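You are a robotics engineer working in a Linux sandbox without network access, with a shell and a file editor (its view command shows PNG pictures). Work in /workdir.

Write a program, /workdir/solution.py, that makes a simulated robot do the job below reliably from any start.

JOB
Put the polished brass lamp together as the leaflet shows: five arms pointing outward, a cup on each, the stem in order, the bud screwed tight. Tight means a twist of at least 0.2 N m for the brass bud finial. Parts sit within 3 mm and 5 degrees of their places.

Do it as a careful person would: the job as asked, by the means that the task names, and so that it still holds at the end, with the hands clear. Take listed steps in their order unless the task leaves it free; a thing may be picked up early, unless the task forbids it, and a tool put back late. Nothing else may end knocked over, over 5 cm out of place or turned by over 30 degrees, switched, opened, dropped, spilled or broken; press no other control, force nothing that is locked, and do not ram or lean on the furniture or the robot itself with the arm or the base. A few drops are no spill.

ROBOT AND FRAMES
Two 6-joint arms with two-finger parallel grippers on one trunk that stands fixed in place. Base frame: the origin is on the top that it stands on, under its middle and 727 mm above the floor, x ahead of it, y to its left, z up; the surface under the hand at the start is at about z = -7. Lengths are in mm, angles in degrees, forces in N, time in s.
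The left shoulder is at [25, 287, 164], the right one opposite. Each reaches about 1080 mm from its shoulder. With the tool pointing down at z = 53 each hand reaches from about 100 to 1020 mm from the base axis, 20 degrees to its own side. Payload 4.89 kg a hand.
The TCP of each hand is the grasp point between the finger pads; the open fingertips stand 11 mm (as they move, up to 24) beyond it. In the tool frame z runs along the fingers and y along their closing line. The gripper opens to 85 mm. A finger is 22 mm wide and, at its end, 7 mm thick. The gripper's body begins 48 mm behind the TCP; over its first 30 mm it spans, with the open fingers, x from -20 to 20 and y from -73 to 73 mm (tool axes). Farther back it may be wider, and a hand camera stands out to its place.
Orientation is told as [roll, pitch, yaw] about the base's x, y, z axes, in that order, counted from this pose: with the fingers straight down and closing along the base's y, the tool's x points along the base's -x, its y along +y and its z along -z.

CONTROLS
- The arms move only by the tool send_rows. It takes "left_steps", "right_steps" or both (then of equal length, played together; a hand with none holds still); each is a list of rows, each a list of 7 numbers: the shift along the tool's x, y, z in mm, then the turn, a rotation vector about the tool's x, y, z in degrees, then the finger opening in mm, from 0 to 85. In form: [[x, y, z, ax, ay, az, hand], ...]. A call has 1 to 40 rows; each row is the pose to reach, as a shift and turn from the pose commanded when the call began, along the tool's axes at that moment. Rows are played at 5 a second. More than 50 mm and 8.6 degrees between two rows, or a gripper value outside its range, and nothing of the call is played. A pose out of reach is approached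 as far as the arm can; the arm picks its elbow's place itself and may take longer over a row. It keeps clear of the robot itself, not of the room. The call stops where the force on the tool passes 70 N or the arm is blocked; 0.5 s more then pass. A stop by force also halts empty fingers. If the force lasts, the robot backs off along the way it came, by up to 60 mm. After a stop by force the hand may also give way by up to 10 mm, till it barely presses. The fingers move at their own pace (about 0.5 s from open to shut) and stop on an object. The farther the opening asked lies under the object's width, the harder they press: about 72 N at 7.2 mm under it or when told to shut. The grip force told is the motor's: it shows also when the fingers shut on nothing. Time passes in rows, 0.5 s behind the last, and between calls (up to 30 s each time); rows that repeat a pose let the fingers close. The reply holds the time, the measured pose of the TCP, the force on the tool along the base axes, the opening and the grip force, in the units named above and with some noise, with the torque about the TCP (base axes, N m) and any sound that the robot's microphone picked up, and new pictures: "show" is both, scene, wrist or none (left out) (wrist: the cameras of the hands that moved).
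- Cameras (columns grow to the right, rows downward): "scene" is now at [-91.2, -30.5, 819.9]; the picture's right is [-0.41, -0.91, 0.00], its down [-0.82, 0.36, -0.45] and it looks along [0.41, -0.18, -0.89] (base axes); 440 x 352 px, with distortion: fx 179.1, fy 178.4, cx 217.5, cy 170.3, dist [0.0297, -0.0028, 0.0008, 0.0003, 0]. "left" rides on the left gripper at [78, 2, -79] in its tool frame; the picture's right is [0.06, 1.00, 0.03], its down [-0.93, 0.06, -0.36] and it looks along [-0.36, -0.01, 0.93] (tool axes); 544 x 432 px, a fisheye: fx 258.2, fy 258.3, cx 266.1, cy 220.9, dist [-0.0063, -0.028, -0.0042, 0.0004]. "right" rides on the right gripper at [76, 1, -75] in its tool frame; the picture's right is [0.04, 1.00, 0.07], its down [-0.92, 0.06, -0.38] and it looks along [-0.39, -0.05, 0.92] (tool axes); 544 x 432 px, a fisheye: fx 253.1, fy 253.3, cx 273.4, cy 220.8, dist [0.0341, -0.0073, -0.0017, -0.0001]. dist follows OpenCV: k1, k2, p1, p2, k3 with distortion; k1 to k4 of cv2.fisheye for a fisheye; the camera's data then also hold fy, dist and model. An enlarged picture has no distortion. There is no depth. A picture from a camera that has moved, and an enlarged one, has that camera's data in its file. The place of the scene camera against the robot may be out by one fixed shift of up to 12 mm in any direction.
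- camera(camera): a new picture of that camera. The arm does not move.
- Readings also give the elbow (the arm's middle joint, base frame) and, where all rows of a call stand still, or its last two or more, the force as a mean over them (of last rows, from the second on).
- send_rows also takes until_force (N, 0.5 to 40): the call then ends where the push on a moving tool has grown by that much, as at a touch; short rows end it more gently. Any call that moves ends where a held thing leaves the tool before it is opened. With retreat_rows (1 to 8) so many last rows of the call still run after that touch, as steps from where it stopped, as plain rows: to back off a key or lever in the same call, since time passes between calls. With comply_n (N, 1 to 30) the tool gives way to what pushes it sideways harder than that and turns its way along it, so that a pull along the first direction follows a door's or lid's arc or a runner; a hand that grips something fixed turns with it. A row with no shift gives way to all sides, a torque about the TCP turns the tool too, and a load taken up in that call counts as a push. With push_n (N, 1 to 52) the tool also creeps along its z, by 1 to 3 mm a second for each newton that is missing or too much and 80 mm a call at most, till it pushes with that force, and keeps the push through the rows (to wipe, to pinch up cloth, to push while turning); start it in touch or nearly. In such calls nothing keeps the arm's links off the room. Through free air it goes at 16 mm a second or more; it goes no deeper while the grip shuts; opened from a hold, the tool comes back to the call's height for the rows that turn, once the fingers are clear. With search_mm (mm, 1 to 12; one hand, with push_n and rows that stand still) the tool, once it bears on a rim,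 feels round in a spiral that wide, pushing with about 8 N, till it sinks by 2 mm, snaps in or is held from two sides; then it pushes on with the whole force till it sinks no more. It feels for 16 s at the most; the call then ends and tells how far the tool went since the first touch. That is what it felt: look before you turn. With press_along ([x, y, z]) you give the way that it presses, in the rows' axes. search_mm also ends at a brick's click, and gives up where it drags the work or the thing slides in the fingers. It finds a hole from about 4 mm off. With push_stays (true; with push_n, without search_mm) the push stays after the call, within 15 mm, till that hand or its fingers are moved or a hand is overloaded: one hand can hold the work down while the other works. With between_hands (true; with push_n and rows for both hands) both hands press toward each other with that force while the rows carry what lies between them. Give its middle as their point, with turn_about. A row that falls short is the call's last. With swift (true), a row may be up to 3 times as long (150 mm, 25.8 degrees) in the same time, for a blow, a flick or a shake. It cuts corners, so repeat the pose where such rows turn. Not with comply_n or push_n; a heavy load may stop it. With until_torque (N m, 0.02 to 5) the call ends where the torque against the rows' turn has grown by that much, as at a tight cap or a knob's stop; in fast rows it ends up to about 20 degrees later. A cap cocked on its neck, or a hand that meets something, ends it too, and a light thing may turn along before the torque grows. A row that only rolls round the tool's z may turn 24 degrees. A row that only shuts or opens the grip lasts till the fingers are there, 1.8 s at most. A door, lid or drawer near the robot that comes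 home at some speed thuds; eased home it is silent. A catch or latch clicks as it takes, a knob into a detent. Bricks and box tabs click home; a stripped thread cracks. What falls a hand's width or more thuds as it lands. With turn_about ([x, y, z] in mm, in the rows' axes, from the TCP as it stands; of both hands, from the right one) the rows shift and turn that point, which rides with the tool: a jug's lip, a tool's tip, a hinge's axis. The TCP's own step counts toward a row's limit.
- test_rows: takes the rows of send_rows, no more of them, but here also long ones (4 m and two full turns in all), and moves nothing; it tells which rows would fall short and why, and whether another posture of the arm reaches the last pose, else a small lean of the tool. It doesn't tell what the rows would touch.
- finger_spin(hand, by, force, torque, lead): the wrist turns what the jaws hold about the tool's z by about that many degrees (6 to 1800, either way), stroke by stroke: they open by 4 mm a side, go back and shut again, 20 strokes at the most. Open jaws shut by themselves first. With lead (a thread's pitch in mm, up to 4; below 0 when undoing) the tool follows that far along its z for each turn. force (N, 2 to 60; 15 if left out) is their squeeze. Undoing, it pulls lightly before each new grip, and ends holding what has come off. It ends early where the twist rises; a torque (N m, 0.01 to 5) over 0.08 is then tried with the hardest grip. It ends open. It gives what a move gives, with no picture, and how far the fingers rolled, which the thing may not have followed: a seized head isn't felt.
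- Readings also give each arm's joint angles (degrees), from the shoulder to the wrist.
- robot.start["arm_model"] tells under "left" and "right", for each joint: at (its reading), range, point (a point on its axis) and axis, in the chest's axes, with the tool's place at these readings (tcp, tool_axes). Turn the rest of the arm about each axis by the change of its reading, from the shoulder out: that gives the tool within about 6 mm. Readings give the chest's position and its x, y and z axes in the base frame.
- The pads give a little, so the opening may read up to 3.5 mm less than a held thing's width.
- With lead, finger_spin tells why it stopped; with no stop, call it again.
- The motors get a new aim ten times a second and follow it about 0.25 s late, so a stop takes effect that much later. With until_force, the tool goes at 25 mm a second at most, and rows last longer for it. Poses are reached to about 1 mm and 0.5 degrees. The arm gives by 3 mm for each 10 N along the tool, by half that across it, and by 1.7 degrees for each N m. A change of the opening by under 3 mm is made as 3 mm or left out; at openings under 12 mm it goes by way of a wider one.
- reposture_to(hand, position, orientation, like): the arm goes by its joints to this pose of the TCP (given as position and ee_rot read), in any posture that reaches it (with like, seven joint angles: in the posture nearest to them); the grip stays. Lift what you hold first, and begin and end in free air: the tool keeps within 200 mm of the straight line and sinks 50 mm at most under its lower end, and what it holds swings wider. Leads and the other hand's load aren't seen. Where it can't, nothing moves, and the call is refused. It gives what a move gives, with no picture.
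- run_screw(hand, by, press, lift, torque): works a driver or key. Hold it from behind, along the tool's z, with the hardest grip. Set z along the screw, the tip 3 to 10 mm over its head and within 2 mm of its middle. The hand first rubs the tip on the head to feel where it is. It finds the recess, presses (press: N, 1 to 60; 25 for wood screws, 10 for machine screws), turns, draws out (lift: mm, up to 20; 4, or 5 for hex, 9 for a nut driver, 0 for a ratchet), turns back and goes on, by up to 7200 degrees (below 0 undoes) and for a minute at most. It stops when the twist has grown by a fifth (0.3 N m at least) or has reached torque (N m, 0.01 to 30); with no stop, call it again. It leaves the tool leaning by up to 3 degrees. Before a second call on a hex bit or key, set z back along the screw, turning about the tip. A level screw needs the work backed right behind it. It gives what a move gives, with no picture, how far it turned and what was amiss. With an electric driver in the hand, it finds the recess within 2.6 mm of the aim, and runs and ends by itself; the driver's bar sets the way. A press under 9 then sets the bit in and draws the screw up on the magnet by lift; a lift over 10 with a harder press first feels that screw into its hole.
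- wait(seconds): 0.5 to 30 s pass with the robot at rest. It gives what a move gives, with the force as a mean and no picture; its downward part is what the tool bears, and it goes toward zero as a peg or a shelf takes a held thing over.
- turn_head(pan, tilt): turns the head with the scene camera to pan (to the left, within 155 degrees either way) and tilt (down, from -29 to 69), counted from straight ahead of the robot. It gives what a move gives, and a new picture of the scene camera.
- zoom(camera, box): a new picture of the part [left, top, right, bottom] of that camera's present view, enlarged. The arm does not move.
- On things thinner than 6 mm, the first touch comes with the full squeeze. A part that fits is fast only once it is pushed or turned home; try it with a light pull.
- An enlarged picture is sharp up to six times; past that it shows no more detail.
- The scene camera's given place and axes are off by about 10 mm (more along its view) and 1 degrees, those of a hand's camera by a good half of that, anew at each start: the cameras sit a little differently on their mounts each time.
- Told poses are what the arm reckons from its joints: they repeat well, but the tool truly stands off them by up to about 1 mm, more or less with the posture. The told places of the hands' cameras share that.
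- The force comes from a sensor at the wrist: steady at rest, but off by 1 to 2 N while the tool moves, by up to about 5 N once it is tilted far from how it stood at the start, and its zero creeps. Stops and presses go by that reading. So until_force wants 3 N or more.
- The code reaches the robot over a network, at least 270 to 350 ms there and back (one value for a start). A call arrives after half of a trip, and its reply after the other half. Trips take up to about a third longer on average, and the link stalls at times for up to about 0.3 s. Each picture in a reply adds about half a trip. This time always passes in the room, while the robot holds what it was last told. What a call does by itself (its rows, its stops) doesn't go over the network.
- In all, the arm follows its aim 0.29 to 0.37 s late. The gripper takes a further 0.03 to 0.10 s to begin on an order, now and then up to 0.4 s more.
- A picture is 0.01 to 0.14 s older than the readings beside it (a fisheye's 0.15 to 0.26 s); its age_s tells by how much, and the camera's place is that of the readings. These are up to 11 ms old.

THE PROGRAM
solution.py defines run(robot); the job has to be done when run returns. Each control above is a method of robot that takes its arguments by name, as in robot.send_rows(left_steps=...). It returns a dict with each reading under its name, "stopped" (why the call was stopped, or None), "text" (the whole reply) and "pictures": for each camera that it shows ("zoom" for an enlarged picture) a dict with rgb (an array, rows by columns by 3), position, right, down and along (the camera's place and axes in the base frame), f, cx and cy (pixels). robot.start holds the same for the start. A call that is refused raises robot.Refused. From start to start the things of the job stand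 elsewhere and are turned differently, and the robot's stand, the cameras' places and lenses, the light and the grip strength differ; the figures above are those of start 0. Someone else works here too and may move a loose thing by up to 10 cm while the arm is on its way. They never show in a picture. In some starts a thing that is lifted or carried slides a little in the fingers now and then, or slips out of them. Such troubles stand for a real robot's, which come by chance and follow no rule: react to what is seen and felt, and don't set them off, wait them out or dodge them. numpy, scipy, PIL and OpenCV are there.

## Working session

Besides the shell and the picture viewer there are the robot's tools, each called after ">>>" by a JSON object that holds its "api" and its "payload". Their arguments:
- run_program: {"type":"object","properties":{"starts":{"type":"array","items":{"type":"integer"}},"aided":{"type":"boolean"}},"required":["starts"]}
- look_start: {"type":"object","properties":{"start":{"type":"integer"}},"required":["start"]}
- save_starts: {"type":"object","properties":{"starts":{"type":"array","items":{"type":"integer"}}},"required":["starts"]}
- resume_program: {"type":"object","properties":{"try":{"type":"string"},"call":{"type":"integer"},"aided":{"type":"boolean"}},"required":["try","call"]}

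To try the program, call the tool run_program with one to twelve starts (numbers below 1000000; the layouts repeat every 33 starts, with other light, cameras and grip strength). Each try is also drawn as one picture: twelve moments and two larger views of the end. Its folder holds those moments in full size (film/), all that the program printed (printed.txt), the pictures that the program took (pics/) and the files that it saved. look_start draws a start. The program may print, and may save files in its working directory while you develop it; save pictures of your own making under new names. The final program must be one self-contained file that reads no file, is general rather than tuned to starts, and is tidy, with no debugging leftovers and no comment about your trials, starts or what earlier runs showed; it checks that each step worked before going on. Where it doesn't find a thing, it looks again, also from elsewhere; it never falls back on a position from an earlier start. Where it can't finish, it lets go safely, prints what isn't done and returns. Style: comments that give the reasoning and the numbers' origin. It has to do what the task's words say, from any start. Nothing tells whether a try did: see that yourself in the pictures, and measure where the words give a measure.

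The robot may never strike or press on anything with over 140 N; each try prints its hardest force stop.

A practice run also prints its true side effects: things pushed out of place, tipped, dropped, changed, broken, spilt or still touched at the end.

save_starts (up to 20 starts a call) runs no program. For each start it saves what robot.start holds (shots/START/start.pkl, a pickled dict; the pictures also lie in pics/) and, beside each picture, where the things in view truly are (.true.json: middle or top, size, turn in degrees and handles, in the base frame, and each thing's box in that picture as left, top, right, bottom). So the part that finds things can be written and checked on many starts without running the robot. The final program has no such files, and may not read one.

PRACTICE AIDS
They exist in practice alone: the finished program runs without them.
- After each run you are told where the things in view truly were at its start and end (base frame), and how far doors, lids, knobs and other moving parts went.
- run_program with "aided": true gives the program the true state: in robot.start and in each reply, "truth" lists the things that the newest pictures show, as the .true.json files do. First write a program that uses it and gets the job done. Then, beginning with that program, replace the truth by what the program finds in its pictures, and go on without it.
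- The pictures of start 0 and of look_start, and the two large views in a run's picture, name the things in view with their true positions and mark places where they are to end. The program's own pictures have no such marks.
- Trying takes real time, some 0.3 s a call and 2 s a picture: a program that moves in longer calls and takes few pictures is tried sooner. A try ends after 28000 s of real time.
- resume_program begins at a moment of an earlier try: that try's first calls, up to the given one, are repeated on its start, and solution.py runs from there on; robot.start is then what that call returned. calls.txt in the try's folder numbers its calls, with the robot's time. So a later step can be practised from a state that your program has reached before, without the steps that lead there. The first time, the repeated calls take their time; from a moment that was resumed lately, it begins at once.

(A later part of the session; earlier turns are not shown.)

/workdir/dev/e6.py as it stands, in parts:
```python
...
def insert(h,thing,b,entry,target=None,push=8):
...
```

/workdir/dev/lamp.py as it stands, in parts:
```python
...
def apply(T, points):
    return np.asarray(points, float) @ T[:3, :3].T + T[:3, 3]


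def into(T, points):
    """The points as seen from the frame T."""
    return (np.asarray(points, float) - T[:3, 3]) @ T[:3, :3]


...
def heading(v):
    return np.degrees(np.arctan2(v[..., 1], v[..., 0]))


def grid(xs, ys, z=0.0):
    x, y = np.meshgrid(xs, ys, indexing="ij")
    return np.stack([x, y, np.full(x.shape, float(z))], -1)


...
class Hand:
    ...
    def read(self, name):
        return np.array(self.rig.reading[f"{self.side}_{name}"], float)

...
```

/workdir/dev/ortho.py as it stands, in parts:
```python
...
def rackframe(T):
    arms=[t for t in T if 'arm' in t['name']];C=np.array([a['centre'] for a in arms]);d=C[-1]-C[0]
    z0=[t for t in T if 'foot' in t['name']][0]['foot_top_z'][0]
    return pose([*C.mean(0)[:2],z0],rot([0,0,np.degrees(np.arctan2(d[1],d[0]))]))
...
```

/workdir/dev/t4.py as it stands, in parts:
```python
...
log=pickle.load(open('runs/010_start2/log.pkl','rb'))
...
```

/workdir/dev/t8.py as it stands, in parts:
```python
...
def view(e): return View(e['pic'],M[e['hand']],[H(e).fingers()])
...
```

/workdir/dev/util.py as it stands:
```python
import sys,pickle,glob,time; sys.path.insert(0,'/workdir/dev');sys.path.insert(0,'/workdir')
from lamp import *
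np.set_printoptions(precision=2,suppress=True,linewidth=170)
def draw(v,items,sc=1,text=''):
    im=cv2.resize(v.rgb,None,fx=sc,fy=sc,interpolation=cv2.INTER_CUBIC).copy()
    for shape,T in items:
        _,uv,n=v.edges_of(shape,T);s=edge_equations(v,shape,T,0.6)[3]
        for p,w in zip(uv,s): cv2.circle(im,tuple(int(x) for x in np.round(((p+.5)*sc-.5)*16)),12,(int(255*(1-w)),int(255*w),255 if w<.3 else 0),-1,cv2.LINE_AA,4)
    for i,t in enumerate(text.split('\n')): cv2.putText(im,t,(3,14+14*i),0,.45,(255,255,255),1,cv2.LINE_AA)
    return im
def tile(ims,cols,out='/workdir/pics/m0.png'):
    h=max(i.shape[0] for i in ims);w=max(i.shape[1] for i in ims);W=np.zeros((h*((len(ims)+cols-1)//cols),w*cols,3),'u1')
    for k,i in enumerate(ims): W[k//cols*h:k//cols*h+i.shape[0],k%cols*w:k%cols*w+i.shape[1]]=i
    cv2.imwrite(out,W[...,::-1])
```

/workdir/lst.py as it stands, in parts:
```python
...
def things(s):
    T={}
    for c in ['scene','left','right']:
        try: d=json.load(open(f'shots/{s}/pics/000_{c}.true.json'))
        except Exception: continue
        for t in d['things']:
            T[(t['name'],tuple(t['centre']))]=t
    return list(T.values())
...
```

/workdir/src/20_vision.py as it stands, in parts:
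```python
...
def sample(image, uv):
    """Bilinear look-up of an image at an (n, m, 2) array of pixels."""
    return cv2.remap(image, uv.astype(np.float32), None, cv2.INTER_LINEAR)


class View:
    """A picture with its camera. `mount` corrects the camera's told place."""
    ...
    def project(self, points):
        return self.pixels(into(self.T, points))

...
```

```bash
cd /workdir && cat lst.py dev/t8.py dev/t10.py dev/ortho.py; ls runs; python3 -c "
from lst import things
import json
for t in things(0): print(json.dumps(t))
"
```

```text
import json,pickle,sys
def things(s):
    T={}
    for c in ['scene','left','right']:
        try: d=json.load(open(f'shots/{s}/pics/000_{c}.true.json'))
        except Exception: continue
        for t in d['things']:
            T[(t['name'],tuple(t['centre']))]=t
    return list(T.values())
if __name__=='__main__':
  for s in sys.argv[1:]:
    d=pickle.load(open(f'shots/{s}/start.pkl','rb'))
    print('==',s,d['left_position'],d['right_position'],d['head pan, tilt'])
    for t in things(s): print('  ',t['name'],t['centre'],t['size'],t['yaw'],t['tilt'],t['foot_top_z'],{k:v for k,v in t.items() if k not in('name','centre','size','yaw','tilt','foot_top_z','box')})
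from util import *
log=pickle.load(open('runs/011_start2/log.pkl','rb'))
M={'right':pose([-2.35,-.53,-13.21],rot([-.13,.13,-.22])),'left':pose([-3.54,1.19,6.24],rot([-.35,-.16,-.33]))}
class H(Hand):
    def __init__(s,e): s.e=e
    T=property(lambda s:s.e['T'])
    def read(s,n): return s.e['gap']
def view(e): return View(e['pic'],M[e['hand']],[H(e).fingers()])
if __name__=='__main__':
  ims=[]
  for tag,k,sh in (('pre arm',2,BRANCH),('held arm',2,BRANCH),('target foot',2,FOOT),('above',2,None),('placed arm',1,BRANCH),('held bell',1,BELL),('above',6,None),('held bud',1,BUD)):
    e=[e for e in log if e['tag']==tag][k];v=view(e)
    if sh: T,s=fit(sh,e['at'],[v],(2,1.5,1,1,.7,.5,.5),[1,1,1,3,3,3]);ims.append(draw(v,[(sh,T)],text=tag))
    else: ims.append(v.rgb)
  tile(ims,4)
from util import *
from lst import things
from ortho import rackframe
for s in range(40):
    F=rackframe(things(s));d=pickle.load(open(f'shots/{s}/start.pkl','rb'));V=[View(p) for p in d['pictures'].values()]
    t=time.time();B,sc=find_mat(V,pose((350,350,4)),560,np.arange(-48,40,2),5,15)
    print(s,into(F,apply(B,MAT_MIDDLE))[:2].round()-MAT_MIDDLE[:2],round(heading((inv(F)@B)[:,0]),1),round(sc,2),end=' | ')
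print(time.time()-t)
import sys; sys.path.insert(0,'/workdir');sys.path.insert(0,'/workdir/dev')
from base0 import *
from lst import things
def proj(p,P):
    q=(P-p['position'])@np.c_[p['right'],p['down'],p['along']]
    x,y,z=q[...,0],q[...,1],q[...,2]
    if p.get('model')=='fisheye':
        r=np.hypot(x,y)+1e-9;t=np.arctan2(r,z);k=p['dist'];td=t*(1+k[0]*t**2+k[1]*t**4+k[2]*t**6+k[3]*t**8)
        a,b=x/r*td,y/r*td;ok=t<1.05
    else:
        ok=z>1;a,b=x/z,y/z
        if 'dist' in p:
            k1,k2,p1,p2,k3=p['dist'];r2=a*a+b*b;g=1+k1*r2+k2*r2**2+k3*r2**3;ok&=r2<3.5
            a,b=a*g+2*p1*a*b+p2*(r2+2*a*a),b*g+p1*(r2+2*b*b)+2*p2*a*b
    u=p['cx']+p['f']*a;v=p['cy']+p.get('fy',p['f'])*b
    return np.where(ok,u,-99).astype('f4'),np.where(ok,v,-99).astype('f4')
def rackframe(T):
    arms=[t for t in T if 'arm' in t['name']];C=np.array([a['centre'] for a in arms]);d=C[-1]-C[0]
    z0=[t for t in T if 'foot' in t['name']][0]['foot_top_z'][0]
    return pose([*C.mean(0)[:2],z0],rot([0,0,np.degrees(np.arctan2(d[1],d[0]))]))
if __name__=='__main__':
    xs=np.arange(700,-700,-1.5);ys=np.arange(900,-1700,-1.5)
    G=np.stack([*np.meshgrid(xs,ys,indexing='ij'),np.full((len(xs),len(ys)),-9.)],-1)
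    ims=[];pts=[]
    for s in range(33):
        T=things(s);F=rackframe(T);d=pickle.load(open(f'shots/{s}/start.pkl','rb'));p=d['pictures']['scene']
        u,v=proj(p,G@F[:3,:3].T+F[:3,3]);ims.append(cv2.remap(p['rgb'],u,v,cv2.INTER_LINEAR))
        I=np.linalg.inv(F)
        for t in T: pts.append((t['name'],I[:3,:3]@t['centre']+I[:3,3]))
        for n,P in (('L',[60,420,0]),('R',[60,-420,0]),('P',[0,0,0])): pts.append((n,I[:3,:3]@P+I[:3,3]))
    A=np.array(ims);m=(A.sum(-1)>0).sum(0)[...,None];im=np.clip(A.sum(0,dtype='f4')/np.maximum(m,1)*1.4,0,255).astype('u1')
    for x in range(-600,701,100):
        r=int((700-x)/1.5);im[r,::4]=0;cv2.putText(im,str(x),(0,r),0,.5,(255,255,0))
    for y in range(-1600,901,100):
        c=int((900-y)/1.5);im[::4,c]=0;cv2.putText(im,str(y),(c,12),0,.4,(255,255,0))
    for n,P in pts:
        col={'small oil cup':(0,255,0),'branch lamp foot':(255,0,0),'large oil bowl':(0,255,255),'L':(0,0,255),'R':(255,0,255),'P':(0,0,0)}.get(n,(255,255,255))
        cv2.circle(im,(int((900-P[1])/1.5),int((700-P[0])/1.5)),2,col,-1)
    cv2.imwrite('pics/m0.png',im[...,::-1])
004_start1
005_start1
006_start2
007_start0
007_start11
007_start22
007_start40
007_start59
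007_start6
008_start2
009_start2
010_start2
011_start2
{"name": "branch lamp foot", "centre": [312.0, -113.0, 135.0], "size": [136.0, 136.0, 267.0], "yaw": -118.0, "tilt": 0, "foot_top_z": [2.0, 268.0], "box": [337, -5, 516, 139]}
{"name": "brass lamp arm", "centre": [189.0, 70.0, 39.0], "size": [88.0, 18.0, 48.0], "yaw": 90.0, "tilt": 2, "foot_top_z": [13.0, 65.0], "box": [457, 18, 508, 54]}
{"name": "brass lamp arm", "centre": [245.0, 69.0, 39.0], "size": [88.0, 18.0, 48.0], "yaw": 90.0, "tilt": 2, "foot_top_z": [14.0, 65.0], "box": [459, 47, 506, 78]}
{"name": "brass lamp arm", "centre": [301.0, 69.0, 39.0], "size": [88.0, 18.0, 48.0], "yaw": 90.0, "tilt": 2, "foot_top_z": [13.0, 65.0], "box": [459, 77, 504, 103]}
{"name": "brass lamp arm", "centre": [357.0, 69.0, 39.0], "size": [88.0, 18.0, 48.0], "yaw": 90.0, "tilt": 3, "foot_top_z": [13.0, 65.0], "box": [457, 109, 500, 130]}
{"name": "brass lamp arm", "centre": [413.0, 68.0, 39.0], "size": [88.0, 18.0, 48.0], "yaw": 90.0, "tilt": 2, "foot_top_z": [13.0, 65.0], "box": [454, 140, 495, 158]}
{"name": "small oil cup", "centre": [47.0, 184.0, 6.0], "size": [40.0, 40.0, 26.0], "yaw": -101.0, "tilt": 0, "foot_top_z": [-7.0, 19.0], "box": [486, -19, 520, 18]}
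{"name": "small oil cup", "centre": [270.0, 239.0, 15.0], "size": [40.0, 40.0, 26.0], "yaw": -53.0, "tilt": 0, "foot_top_z": [2.0, 28.0], "box": [515, 82, 539, 112]}
{"name": "small oil cup", "centre": [293.0, 173.0, 15.0], "size": [40.0, 40.0, 26.0], "yaw": -161.0, "tilt": 0, "foot_top_z": [2.0, 28.0], "box": [496, 84, 521, 115]}
{"name": "small oil cup", "centre": [392.0, 243.0, 15.0], "size": [40.0, 40.0, 26.0], "yaw": -122.0, "tilt": 0, "foot_top_z": [2.0, 28.0], "box": [512, 140, 532, 163]}
{"name": "small oil cup", "centre": [393.0, 182.0, 15.0], "size": [40.0, 40.0, 26.0], "yaw": -177.0, "tilt": 0, "foot_top_z": [2.0, 28.0], "box": [495, 135, 516, 159]}
{"name": "brass bell piece", "centre": [164.0, -576.0, 13.0], "size": [40.0, 40.0, 26.0], "yaw": 83.0, "tilt": 25, "foot_top_z": [-8.0, 34.0], "box": [126, -8, 156, 20]}
{"name": "brass ball piece", "centre": [499.0, -265.0, 7.0], "size": [38.0, 38.0, 28.0], "yaw": 95.0, "tilt": 0, "foot_top_z": [-7.0, 21.0], "box": [285, 159, 308, 181]}
{"name": "brass column", "centre": [226.0, -324.0, 28.0], "size": [30.0, 30.0, 52.0], "yaw": -26.0, "tilt": 0, "foot_top_z": [2.0, 54.0], "box": [256, 0, 278, 27]}
{"name": "large oil bowl", "centre": [364.0, -490.0, 19.0], "size": [94.0, 94.0, 34.0], "yaw": 18.0, "tilt": 0, "foot_top_z": [2.0, 36.0], "box": [147, 66, 200, 124]}
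{"name": "brass collar", "centre": [251.0, -240.0, 10.0], "size": [32.0, 32.0, 16.0], "yaw": 11.0, "tilt": 0, "foot_top_z": [2.0, 18.0], "box": [308, 23, 329, 43]}
```

View /workdir/start0/pics/000_scene.png

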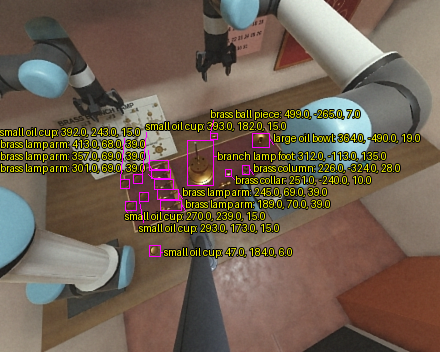

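```bash
cd /workdir && ls runs/011_start2 runs/011_start2/film; ls shots/5 shots/5/pics; python3 -c "
import pickle
s=pickle.load(open('shots/5/start.pkl','rb'))
print(s.keys()); print(s['text']); print({k:(v if k!='rgb' else v.shape) for k,v in s['pictures']['scene'].items()})
"
```

```text
runs/011_start2:
calls.txt
film
film.png
log.pkl
pics
printed.txt
solution.py

runs/011_start2/film:
00_0s.png
01_25s.png
02_55s.png
03_85s.png
04_113s.png
05_145s.png
06_222s.png
07_276s.png
08_345s.png
09_428s.png
10_536s.png
11_724s.png
shots/5:
pics
start.pkl

shots/5/pics:
000_left.json
000_left.png
000_left.true.json
000_right.json
000_right.png
000_right.true.json
000_scene.json
000_scene.png
000_scene.true.json
dict_keys(['stopped', 'text', 'time', 'left_position', 'left_ee_rot', 'left_ft_force', 'left_wrist_torque', 'left_finger_gap', 'left_finger_force', 'left_joint angles', 'left_elbow', 'right_position', 'right_ee_rot', 'right_ft_force', 'right_wrist_torque', 'right_finger_gap', 'right_finger_force', 'right_joint angles', 'right_elbow', 'chest position', 'chest axes', 'head pan, tilt', 'pictures', 'arm_model'])
time: 0.0
left_position: [541.5, 145.9, 375.6]
left_ee_rot: [0.0, 0.0, 0.0]
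left_ft_force: [0.0, 0.0, 0.0]
left_wrist_torque: [0.0, 0.0, 0.0]
left_finger_gap: 85.3
left_finger_force: 0.1
left_joint angles: [15.7, 6.4, 0.0, 79.1, 85.4, 90.0, 15.7]
left_elbow: [103.0, 400.9, 585.9]
right_position: [584.8, -351.4, 336.6]
right_ee_rot: [0.0, 0.0, 0.0]
right_ft_force: [0.0, 0.0, 0.0]
right_wrist_torque: [0.0, 0.0, 0.0]
right_finger_gap: 85.3
right_finger_force: 0.0
right_joint angles: [-7.2, 2.7, 0.0, 88.7, 91.4, 90.0, -7.2]
right_elbow: [80.9, -416.2, 589.0]
chest position: [-0.1, -0.2, 163.9]
chest axes: [[1.0, 0.0, 0.0], [0.0, 1.0, 0.0], [0.0, 0.0, 1.0]]
head pan, tilt: [-1.0, 64.1]
{'position': array([-86.4,  -1.3, 818.6]), 'right': array([-0.0177, -0.9998,  0.    ]), 'down': array([-0.8995,  0.016 , -0.4367]), 'along': array([ 0.4366, -0.0077, -0.8996]), 'f': 174.0, 'cx': 212.8, 'cy': 167.4, 'fy': 174.4, 'dist': array([ 0.0798, -0.0253, -0.0001, -0.0008,  0.    ]), 'model': 'radial', 'age_s': 0.082, 'rgb': (352, 440, 3)}
```

```bash
cd /workdir && cat > dev/t11.py <<'E'
from util import *
from lst import things
from ortho import rackframe
for s in range(33):
    T=things(s);F=rackframe(T)
    print(s,'B',F[:2,3].round(),round(heading(F[:,0])),end=' ')
    for t in T:
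        if 'arm' in t['name']: continue
        p=into(F,t['centre']);print(t['name'].split()[-1 if 'piece' not in t['name'] else 1][:4],'%d,%d'%(p[0],p[1]),('t%d'%t['tilt']) if t['tilt']>2 else '',end=' ')
    print()
E
cd dev && python3 - <<'E'
import os,sys;os.chdir('/workdir');sys.path.insert(0,'dev');exec(open('dev/t11.py').read())
E
```

```text
0 B [301.  69.] -1 foot 12,-181  cup -255,112  cup -32,169  cup -8,103  cup 89,174  cup 90,113  bell -131,-646 t25 ball 200,-332  colu -71,-393  bowl 67,-558  coll -47,-309  
1 B [307. 237.] 8 foot -108,-242  cup -200,78  cup -126,-559  cup 112,160  cup -37,204 t63 cup 89,89  bell -6,92  ball 42,-109  colu -201,-338 t90 bowl 37,-484  coll 139,-485  
2 B [304. 227.] 2 foot 11,-233  cup -225,78  cup -134,-590  cup 29,174  cup 114,154  cup -15,77  bell 47,-89  ball -102,-125  colu -6,-486  bowl 92,-581  coll -115,-221  
3 B [270. 115.] 7 foot 10,-266  cup -204,98  cup 4,169  cup 124,-179  cup 96,156  cup 23,-133  bell -157,-483 t24 ball -125,-163  colu -9,-513  bowl 109,-606  coll -120,-246  
4 B [298. 142.] 4 foot -89,-181  cup -112,-541  cup 49,-413  cup 93,174  cup 12,105  cup 117,86  bell -134,146  ball 24,164  colu -194,-437 t90 bowl 131,-589  coll -77,-435  
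5 B [269. 179.] 8 foot -54,-246  cup -143,125  cup 90,-286  cup 31,160  cup -39,-105  cup 87,133  bell -54,122  ball -107,-456  colu 39,-611  bowl 64,-532  coll 143,-527  
6 B [419. 738.] -14 foot -95,-259  cup -277,78  cup -41,134  cup -124,-509  cup 33,196 t62 cup 119,134  bell -128,-97  ball 170,-145  colu -22,-625  bowl 78,-563  coll -12,-591  
7 B [363.  98.] -6 foot -93,-254  cup -273,47  cup 101,81  cup 81,-260  cup 3,-88  cup -132,-470  bell 14,104  ball 35,157  colu -45,-394  bowl 55,-567  coll -134,-395  
8 B [305. 114.] 12 foot 20,-159  cup -233,138  cup 51,-306  cup 82,152  cup 80,76  cup -126,-90  bell -105,-543  ball -69,133  colu -59,-480  bowl -148,-367  coll -20,-617  
9 B [368. 184.] -4 foot 9,-212  cup 122,-250  cup -49,144  cup -137,-520  cup 1,-104  cup 110,83  bell -117,-176  ball -104,162  colu 38,-558  bowl 135,-538  coll -178,-81  
10 B [302. 151.] 2 foot 4,-197  cup -256,86  cup -68,173  cup 2,132  cup -120,-620  cup 114,80  bell 113,-310  ball -129,-131  colu 69,-617  bowl 144,-493  coll -6,-650 t26 
11 B [552. 602.] -30 foot 0,-136  cup -295,88  cup -41,150  cup 117,150  cup -88,-471  cup -25,96  bell -135,-90  ball 113,-121  colu 29,-500  bowl 136,-506  coll -137,-295  
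12 B [378. 147.] -8 foot -132,-237  cup -101,122  cup -37,128  cup -63,-91  cup 135,-211  cup 19,164  bell -194,-474  ball 130,143  colu -41,-438  bowl 73,-450  coll 7,-110  
13 B [366. 301.] -8 foot -42,-252  cup -173,114 t62 cup 45,120  cup 24,161  cup -43,-100  cup 149,-233  bell -118,-621  ball 107,109  colu -25,-558  bowl 123,-506  coll 20,-399  
14 B [331.  77.] 8 foot -5,-238  cup -215,99  cup -180,23 t63 cup 1,110  cup 66,118  cup 96,-167  bell -204,-500  ball 131,142  colu -36,-548  bowl -144,-391  coll 19,-136  
15 B [323.  80.] -2 foot -16,-280  cup -138,83  cup -58,159  cup 113,96  cup -33,-116  cup -62,-613  bell 129,-432  ball 36,137  colu -140,-441  bowl -3,-485  coll 119,-546  
16 B [280. 110.] 12 foot -5,-170  cup -175,148 t63 cup -53,115  cup 132,168  cup 41,160  cup 102,-370  bell -133,-472  ball 60,82  colu -69,-543  bowl -49,-615  coll -12,-350  
17 B [293. 155.] 3 foot -91,-185  cup -176,98 t63 cup -50,210 t63 cup 133,-220  cup 54,97  cup 130,144  ball 35,177  colu -191,-367 t90 bowl 53,-615  coll -44,-519  fini -15,-350 t89 
18 B [330. 155.] -3 foot -2,-267  cup -124,127  cup 120,-232  cup -12,113  cup 22,173  cup -125,-476  bell 115,159  ball -43,-91  colu -143,-419  bowl 27,-564  coll 13,-119  
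19 B [316. 128.] 8 foot -13,-225  cup -134,199 t63 cup 8,159  cup 116,233  cup -132,-84  cup 94,-96  bell -165,-495 t16 ball 112,105  colu -10,-476  bowl 116,-602  coll -161,-341 t26 
20 B [330. 191.] -2 foot -13,-244  cup -128,201 t63 cup -53,-89  cup -21,89  cup 83,159  cup -4,170  bell -110,-577  ball 166,-296 t11 colu -197,-449 t90 bowl 57,-592  coll 59,-457  
21 B [271. 188.] 6 foot -121,-157  cup -129,128  cup -78,152  cup 14,81  cup 51,158  cup 45,-453  bell -164,-457 t17 ball 111,166  colu 130,-482  bowl -51,-502  coll -109,-344  
22 B [218. 144.] 12 foot -12,-202  cup -124,110  cup -180,-27 t62 cup -136,-116  cup 142,-371  cup -11,110  bell -128,-468  ball 104,161  colu -79,-365  bowl 146,-515  coll 47,-610  
23 B [349. 307.] -8 foot -24,-230  cup -95,-631  cup -7,116  cup -120,145  cup -179,-64 t63 cup 15,-121  bell 118,79  ball 228,-349  colu -130,-444  bowl 137,-509  coll 63,-610  
24 B [328. 117.] 4 foot -128,-164  cup -250,98  cup 131,124  cup 73,-294  cup -13,-101  cup 28,92  bell -162,-483 t18 ball -64,180  colu -138,-329  bowl 3,-605  coll 118,-521  
25 B [281. 129.] 11 foot 19,-187  cup -221,127  cup 108,164  cup 22,84  cup -69,-579  cup 127,92  bell -24,178  ball 204,-224  colu -114,-419  bowl 12,-558  coll -51,-498  
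26 B [272. 132.] 14 foot -43,-270  cup -213,124  cup -60,-92  cup -127,-100  cup -55,209 t62 cup 127,113  bell -188,-495  ball 211,-286  colu -29,-573  bowl 133,-493  coll -6,-510  
27 B [331. 174.] 5 foot -1,-210  cup -258,94  cup 124,-378  cup -55,86  cup 18,156  cup 110,97  bell -110,-466  ball 34,91  colu -5,-456  bowl 57,-571  coll -98,-137  
28 B [324. 234.] 1 foot 13,-215  cup -175,94 t63 cup -66,152  cup -114,-132  cup -102,-478  cup 46,81  bell 7,162  ball 166,-318 t46 colu -47,-625  bowl 141,-501  coll -143,-209  
29 B [337. 242.] 1 foot -12,-238  cup -133,172  cup -110,-143  cup 30,105  cup 138,116  cup -16,-123  bell -195,-464  ball 182,-408  colu 14,-626  bowl 58,-548  coll -104,-384  
30 B [293.  82.] 6 foot -92,-214  cup -206,127  cup -108,-577  cup 7,-111  cup 68,95  cup 76,-260  bell -10,121  ball 58,157  colu -96,-458  bowl 39,-548  coll -116,-352  
31 B [302. 129.] 11 foot -31,-242  cup -232,68  cup -43,168  cup -170,-114 t63 cup -107,-623  cup 10,168  bell 119,161  ball 226,-198  colu 97,-608  bowl 134,-529  coll 1,-465  
32 B [268. 136.] 11 foot 20,-276  cup -229,50  cup -72,211  cup 91,153  cup -78,-554  cup 67,96  bell -83,-85  ball 122,-355  colu -26,-589  bowl -122,-451  coll 9,-417  
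```

View /workdir/runs/011_start2/film.png

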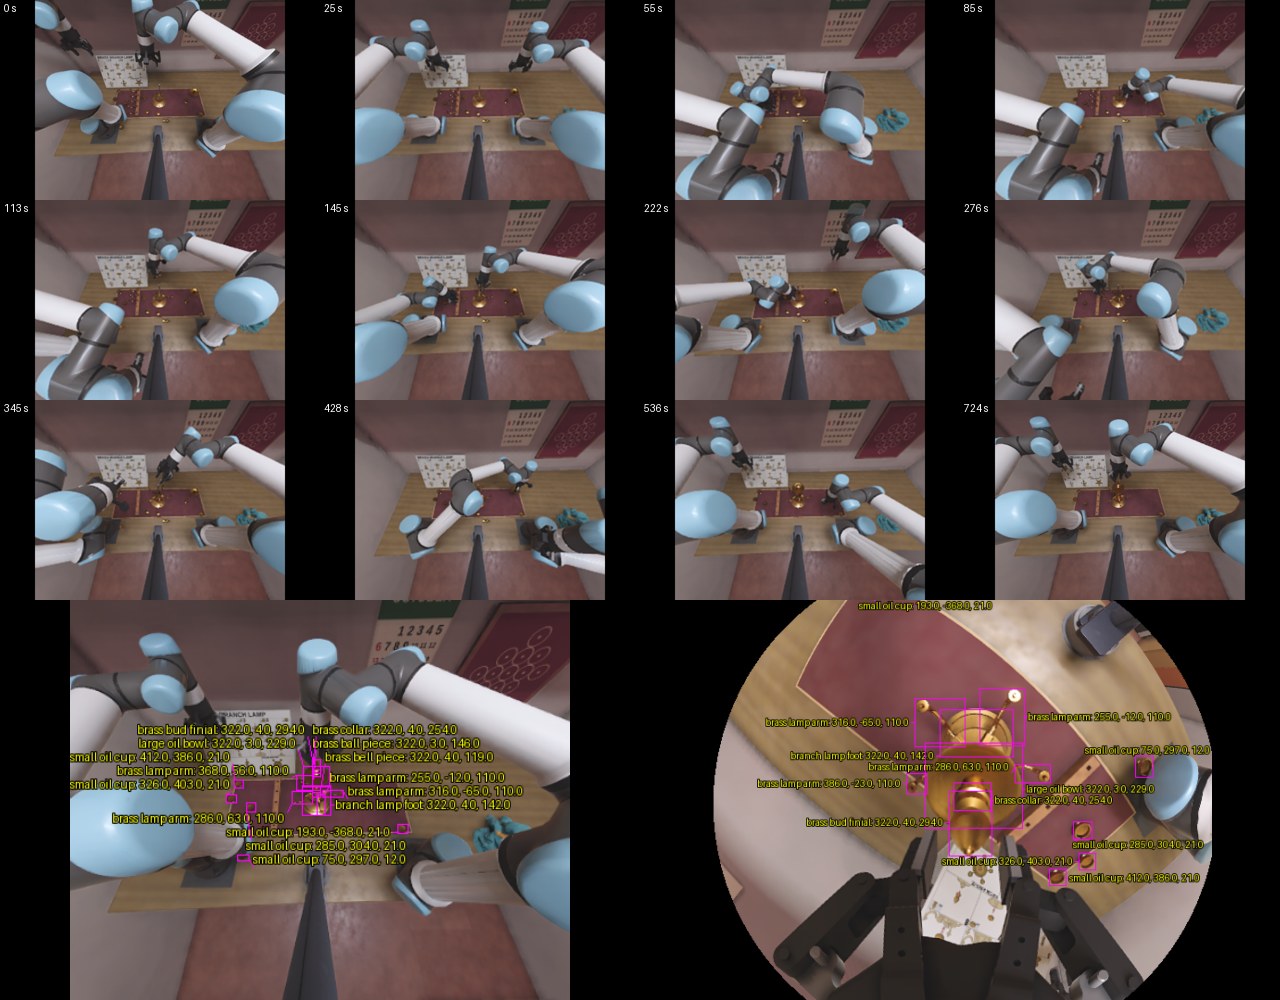

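```bash
cd /workdir && cat dev/t4.py dev/e5.py; python3 - <<'E'
import pickle,collections
for r in ('010_start2','005_start1','011_start2'):
    L=pickle.load(open(f'runs/{r}/log.pkl','rb'))
    print(r,len(L),type(L[0]),list(L[0].keys()) if isinstance(L[0],dict) else '',collections.Counter(e['tag'] if isinstance(e,dict) else e[0] for e in L).most_common(40))
E
```

```text
from util import *
log=pickle.load(open('runs/010_start2/log.pkl','rb'))
M={};FT={}
for h in HANDS:
    V=[View(e['pic']) for e in log if e['hand']==h and e['tag']=='foot'];T=log[0]['at'];m=np.eye(4)
    for reach in (10,10,8,6,5,4,3,2,1.5,1,1,.7,.7):
        for v in V: v.T=v.told@m
        a,b,o,s=map(np.concatenate,zip(*(edge_equations(v,FOOT,T,reach) for v in V)))
        st=solve(np.c_[a,b],o,s/reach**2,1/np.array([20,20,20,1e-3,1e-3,20,10,10,10,1,1,1.])**2)
        T=nudge(T,st[:6],FOOT.centre);m=nudge(m,st[6:])
    M[h]=m;FT[h]=T
    print(h,T[:3,3],heading(T[:,0]),m[:3,3],rotvec(m[:3,:3]),s.mean())
def views(tag): return [View(e['pic'],M[e['hand']]) for e in log if e['tag']==tag]
def at(tag): return [e['at'] for e in log if e['tag']==tag][0]
if __name__=='__main__':
  ims=[]
  for sh in [globals()[a] for a in sys.argv[1:]]:
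    V=views(sh.name);T=at(sh.name)
    T,s=fit(sh,T,V,(3,2,2,1.5,1,1,.7,.7),[3,3,3,5,5,5] if sh in(BRANCH,BUD) else [3,3,1,0,0,0]);print(sh.name,T[:3,3]-at(sh.name)[:3,3],s.mean())
    for v in V[:4]:
        im=draw(v,[(sh,T)]);c=v.project(apply(T,sh.centre));k=400/(2.2*sh.radius*v.scale(T[:3,3]))
        ims.append(cv2.warpAffine(im,np.array([[k,0,200-k*c[0]],[0,k,200-k*c[1]]]),(400,400),flags=cv2.INTER_CUBIC))
    ims+=[ims[0]*0]*(-len(ims)%4)
  tile(ims,4)
def run(robot):
    rig=Rig(robot);from_truth(rig,robot.start['truth'])
    bud=Thing(BUD,pose([132,-72,12],rot(90*EX))@pose(-BUD.centre),10);rig.things.append(bud)
    L,R=rig.hands;foot=rig.things[0]
    def views(h,tag,point,rad,specs,but):
        for d,e,hs in specs:
            t=time.process_time()
            c,q=h.vantage(point,around(point,[d],[e],hs),but=but)
            if q is None: print('none',tag,d,e,hs);continue
            t1=time.process_time()
            try: h.go(q)
            except Trouble as x: print(x);say(h);continue
            print(tag,d,e,abs(h.q-q).max().round(1),end="; ")
            keep(tag,h,h.look(point,rad,but),at=but[0].T if but else None)
    try:
        for h,s in ((R,-1),(L,1)):
            views(h,'foot',foot.T[:3,3]+(0,0,80),70,[(260,45,[s*60,s*90,s*120]),(260,60,[180,s*150]),(240,25,[s*90,s*120]),(260,55,[0,s*30])],[foot])
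            for g in (12,40,85):
                h.grip(g);keep('pads',h,h.look(h.T[:3,3],30+g/2))
        for shape,h,s in ((BELL,L,1),(BALL,L,1),(CUP,L,1),(BRANCH,L,1),(BUD,R,-1),(COLLAR,R,-1),(COLUMN,R,-1),(BOWL,R,-1)):
            t=[t for t in rig.things if t.shape is shape][0 if shape is BRANCH else -1]
            al=range(0,360,15)
            views(h,shape.name,t.centre,shape.radius*1.3,[(280,19,al),(200,40,al),(190,65,[180,150,210,120,240]),(210,88,al)]+([(250,25,[180,170,190,160,200])] if shape is BRANCH else []),[t])
        for h,y in ((R,-645),(L,190)):
            for x in (-140,160): views(h,'corner',apply(rig.bench,(x,y,0)),60,[(260,85,range(0,360,60))],[])
        for x in (-140,140): views(L,'rack',apply(rig.bench,(x,-40,36)),60,[(260,85,range(0,360,60))],[])
        views(L,'leaflet',apply(rig.bench,(190,110,140)),260,[(330,30,[180,170,190]),],[])
    except Exception: traceback.print_exc()
    save()
010_start2 53 <class 'dict'> ['tag', 'hand', 'pic', 'T', 'gap', 'at'] [('foot', 8), ('pads', 6), ('arm', 5), ('bell', 4), ('ball', 4), ('cup', 4), ('collar', 4), ('column', 4), ('bowl', 4), ('corner', 4), ('bud', 3), ('rack', 2), ('leaflet', 1)]
005_start1 20 <class 'dict'> ['tag', 'hand', 'T', 'pic', 'truth', 'TL', 'TR'] [('', 20)]
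011_start2 66 <class 'dict'> ['tag', 'hand', 'pic', 'T', 'gap'] [('above', 13), ('foot', 8), ('target foot', 6), ('pre arm', 5), ('held arm', 5), ('placed arm', 5), ('pre bell', 2), ('held bell', 2), ('placed bell', 2), ('pre bud', 2), ('held bud', 2), ('placed bud', 2), ('pre ball', 1), ('held ball', 1), ('placed ball', 1), ('pre column', 1), ('held column', 1), ('placed column', 1), ('pre bowl', 1), ('held bowl', 1), ('placed bowl', 1), ('pre collar', 1), ('held collar', 1), ('placed collar', 1)]
```

```bash
cd /workdir && cat > dev/t12.py <<'E'
from util import *
from lst import things
from ortho import rackframe
def busy(view,G):
    uv=view.project(G);flat=sample(view.channels,uv)
    gx,gy=(cv2.Sobel(flat,cv2.CV_32F,*d,scale=1/8) for d in ((1,0),(0,1)))
    xx,xy,yy=(cv2.GaussianBlur((a*b).sum(-1),(0,0),5) for a,b in((gx,gx),(gx,gy),(gy,gy)))
    return np.sqrt(np.maximum((xx+yy)/2-np.hypot((xx-yy)/2,xy),0)),flat
ims=[]
for s,c in ((0,'left'),(3,'right'),(13,'left'),(20,'right'),(26,'left'),(29,'right')):
    F=rackframe(things(s));d=pickle.load(open(f'shots/{s}/start.pkl','rb'));v=View(d['pictures'][c])
    G=apply(F,grid(np.arange(260,-330,-2),np.arange(330,-760,-2),10))
    b,flat=busy(v,G);o=sample(v.rgb,v.project(G))
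    y=np.clip(flat[...,2]*200,0,255).astype('u1')
    ims+=[o,cv2.applyColorMap(np.clip(b*2500,0,255).astype('u1'),cv2.COLORMAP_JET)[...,::-1],np.dstack([y]*3)]
tile(ims,3)
E
PYTHONPATH=dev python3 dev/t12.py
```

```text
Traceback (most recent call last):
  File "/workdir/dev/t12.py", line 1, in <module>
    from util import *
  File "/workdir/dev/util.py", line 2, in <module>
    from lamp import *
  File "/workdir/dev/lamp.py", line 6, in <module>
    import cv2
ModuleNotFoundError: No module named 'cv2'
```

View /workdir/pics/m0.png

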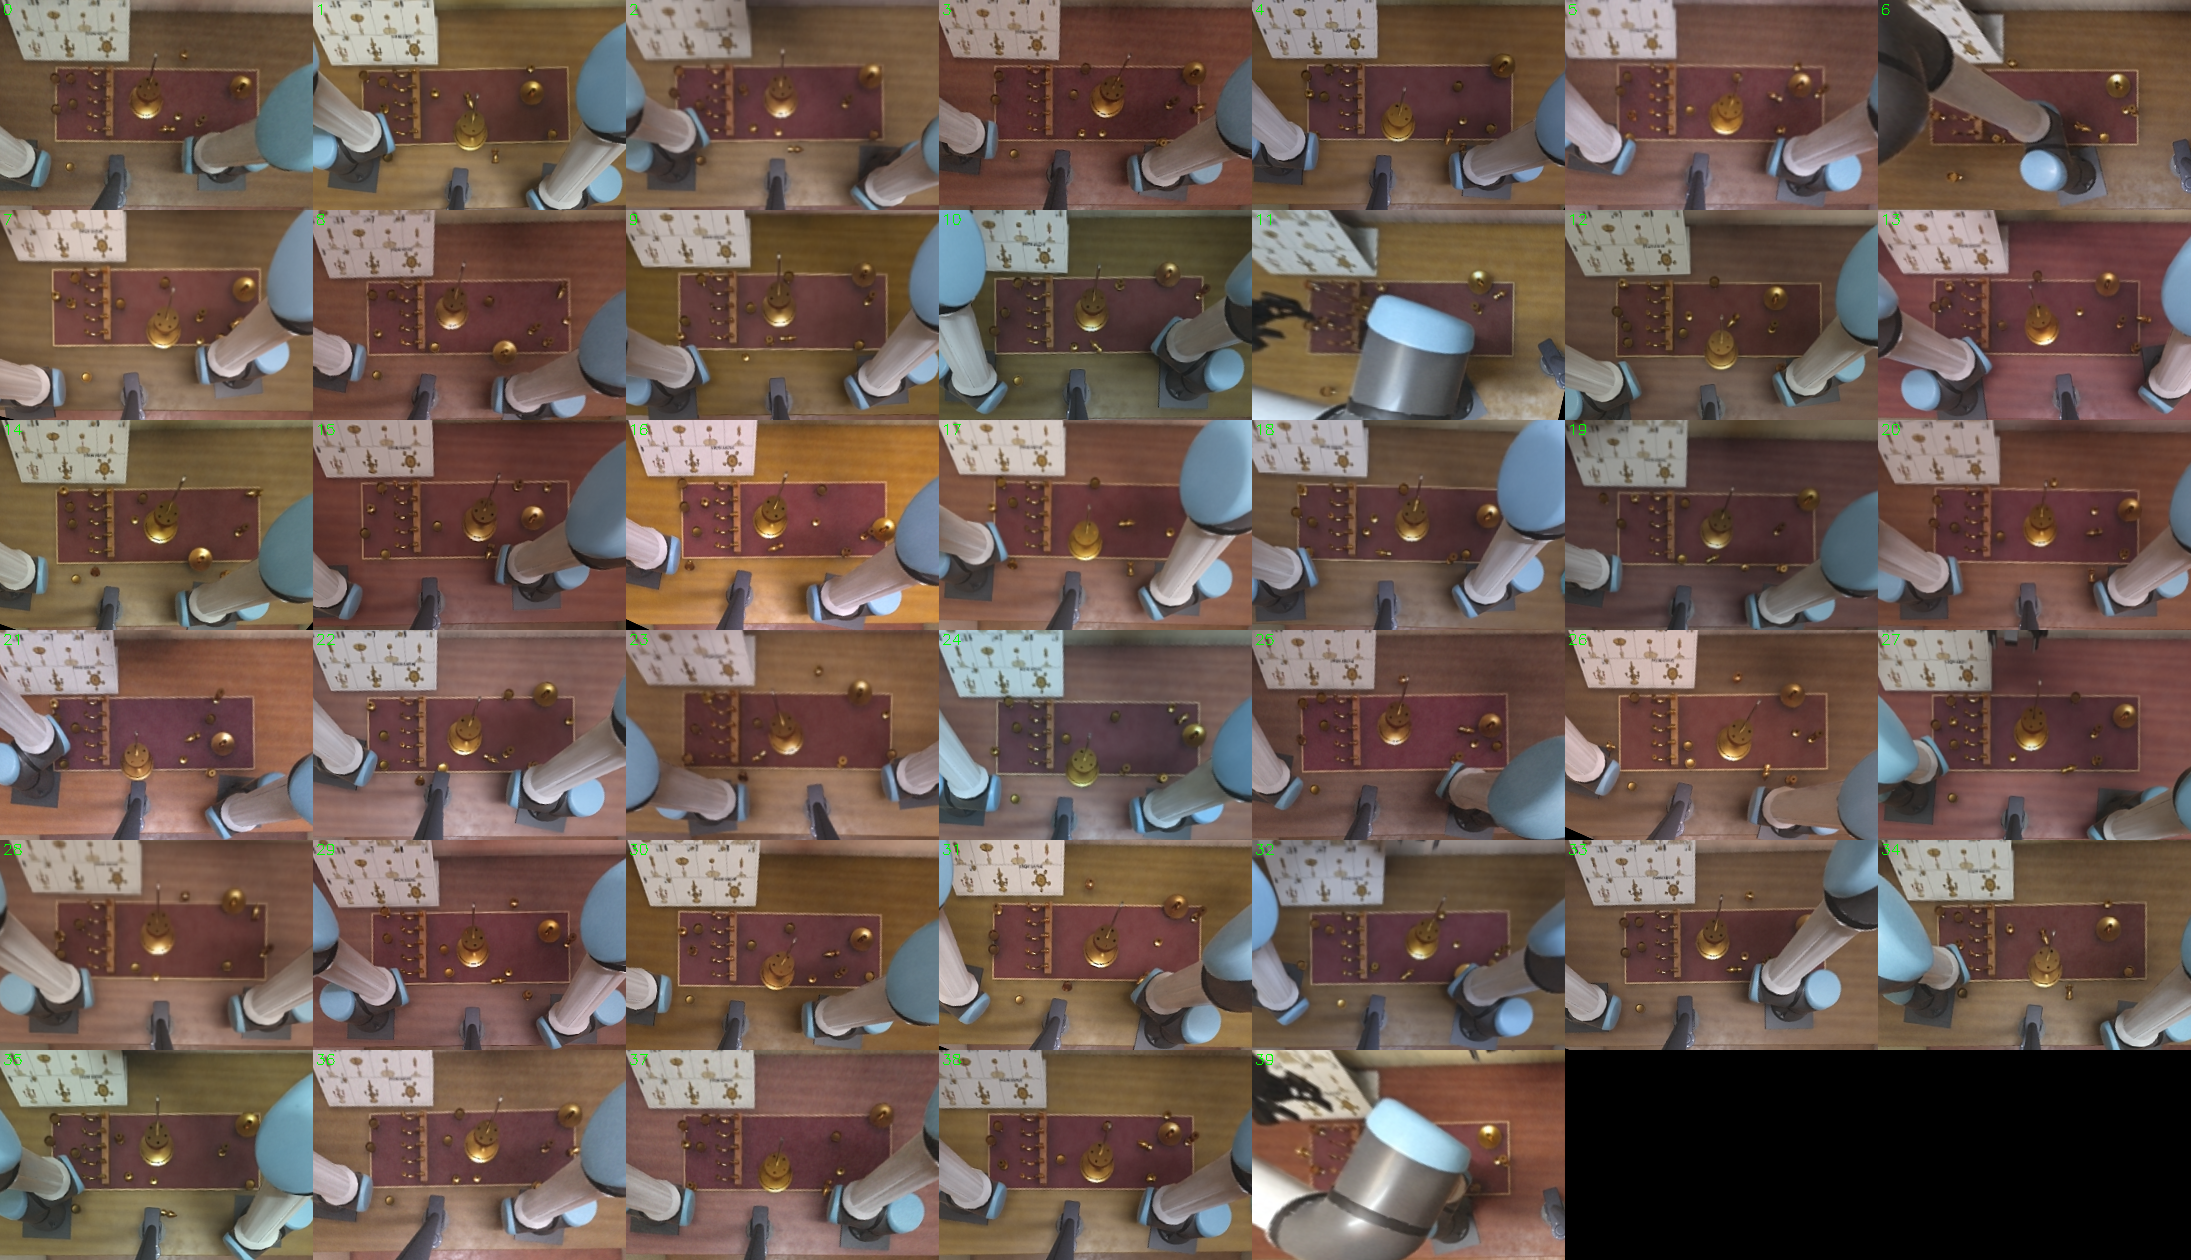

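```bash
cd /workdir && python3 dev/t12.py
```

```text
(no output)
```

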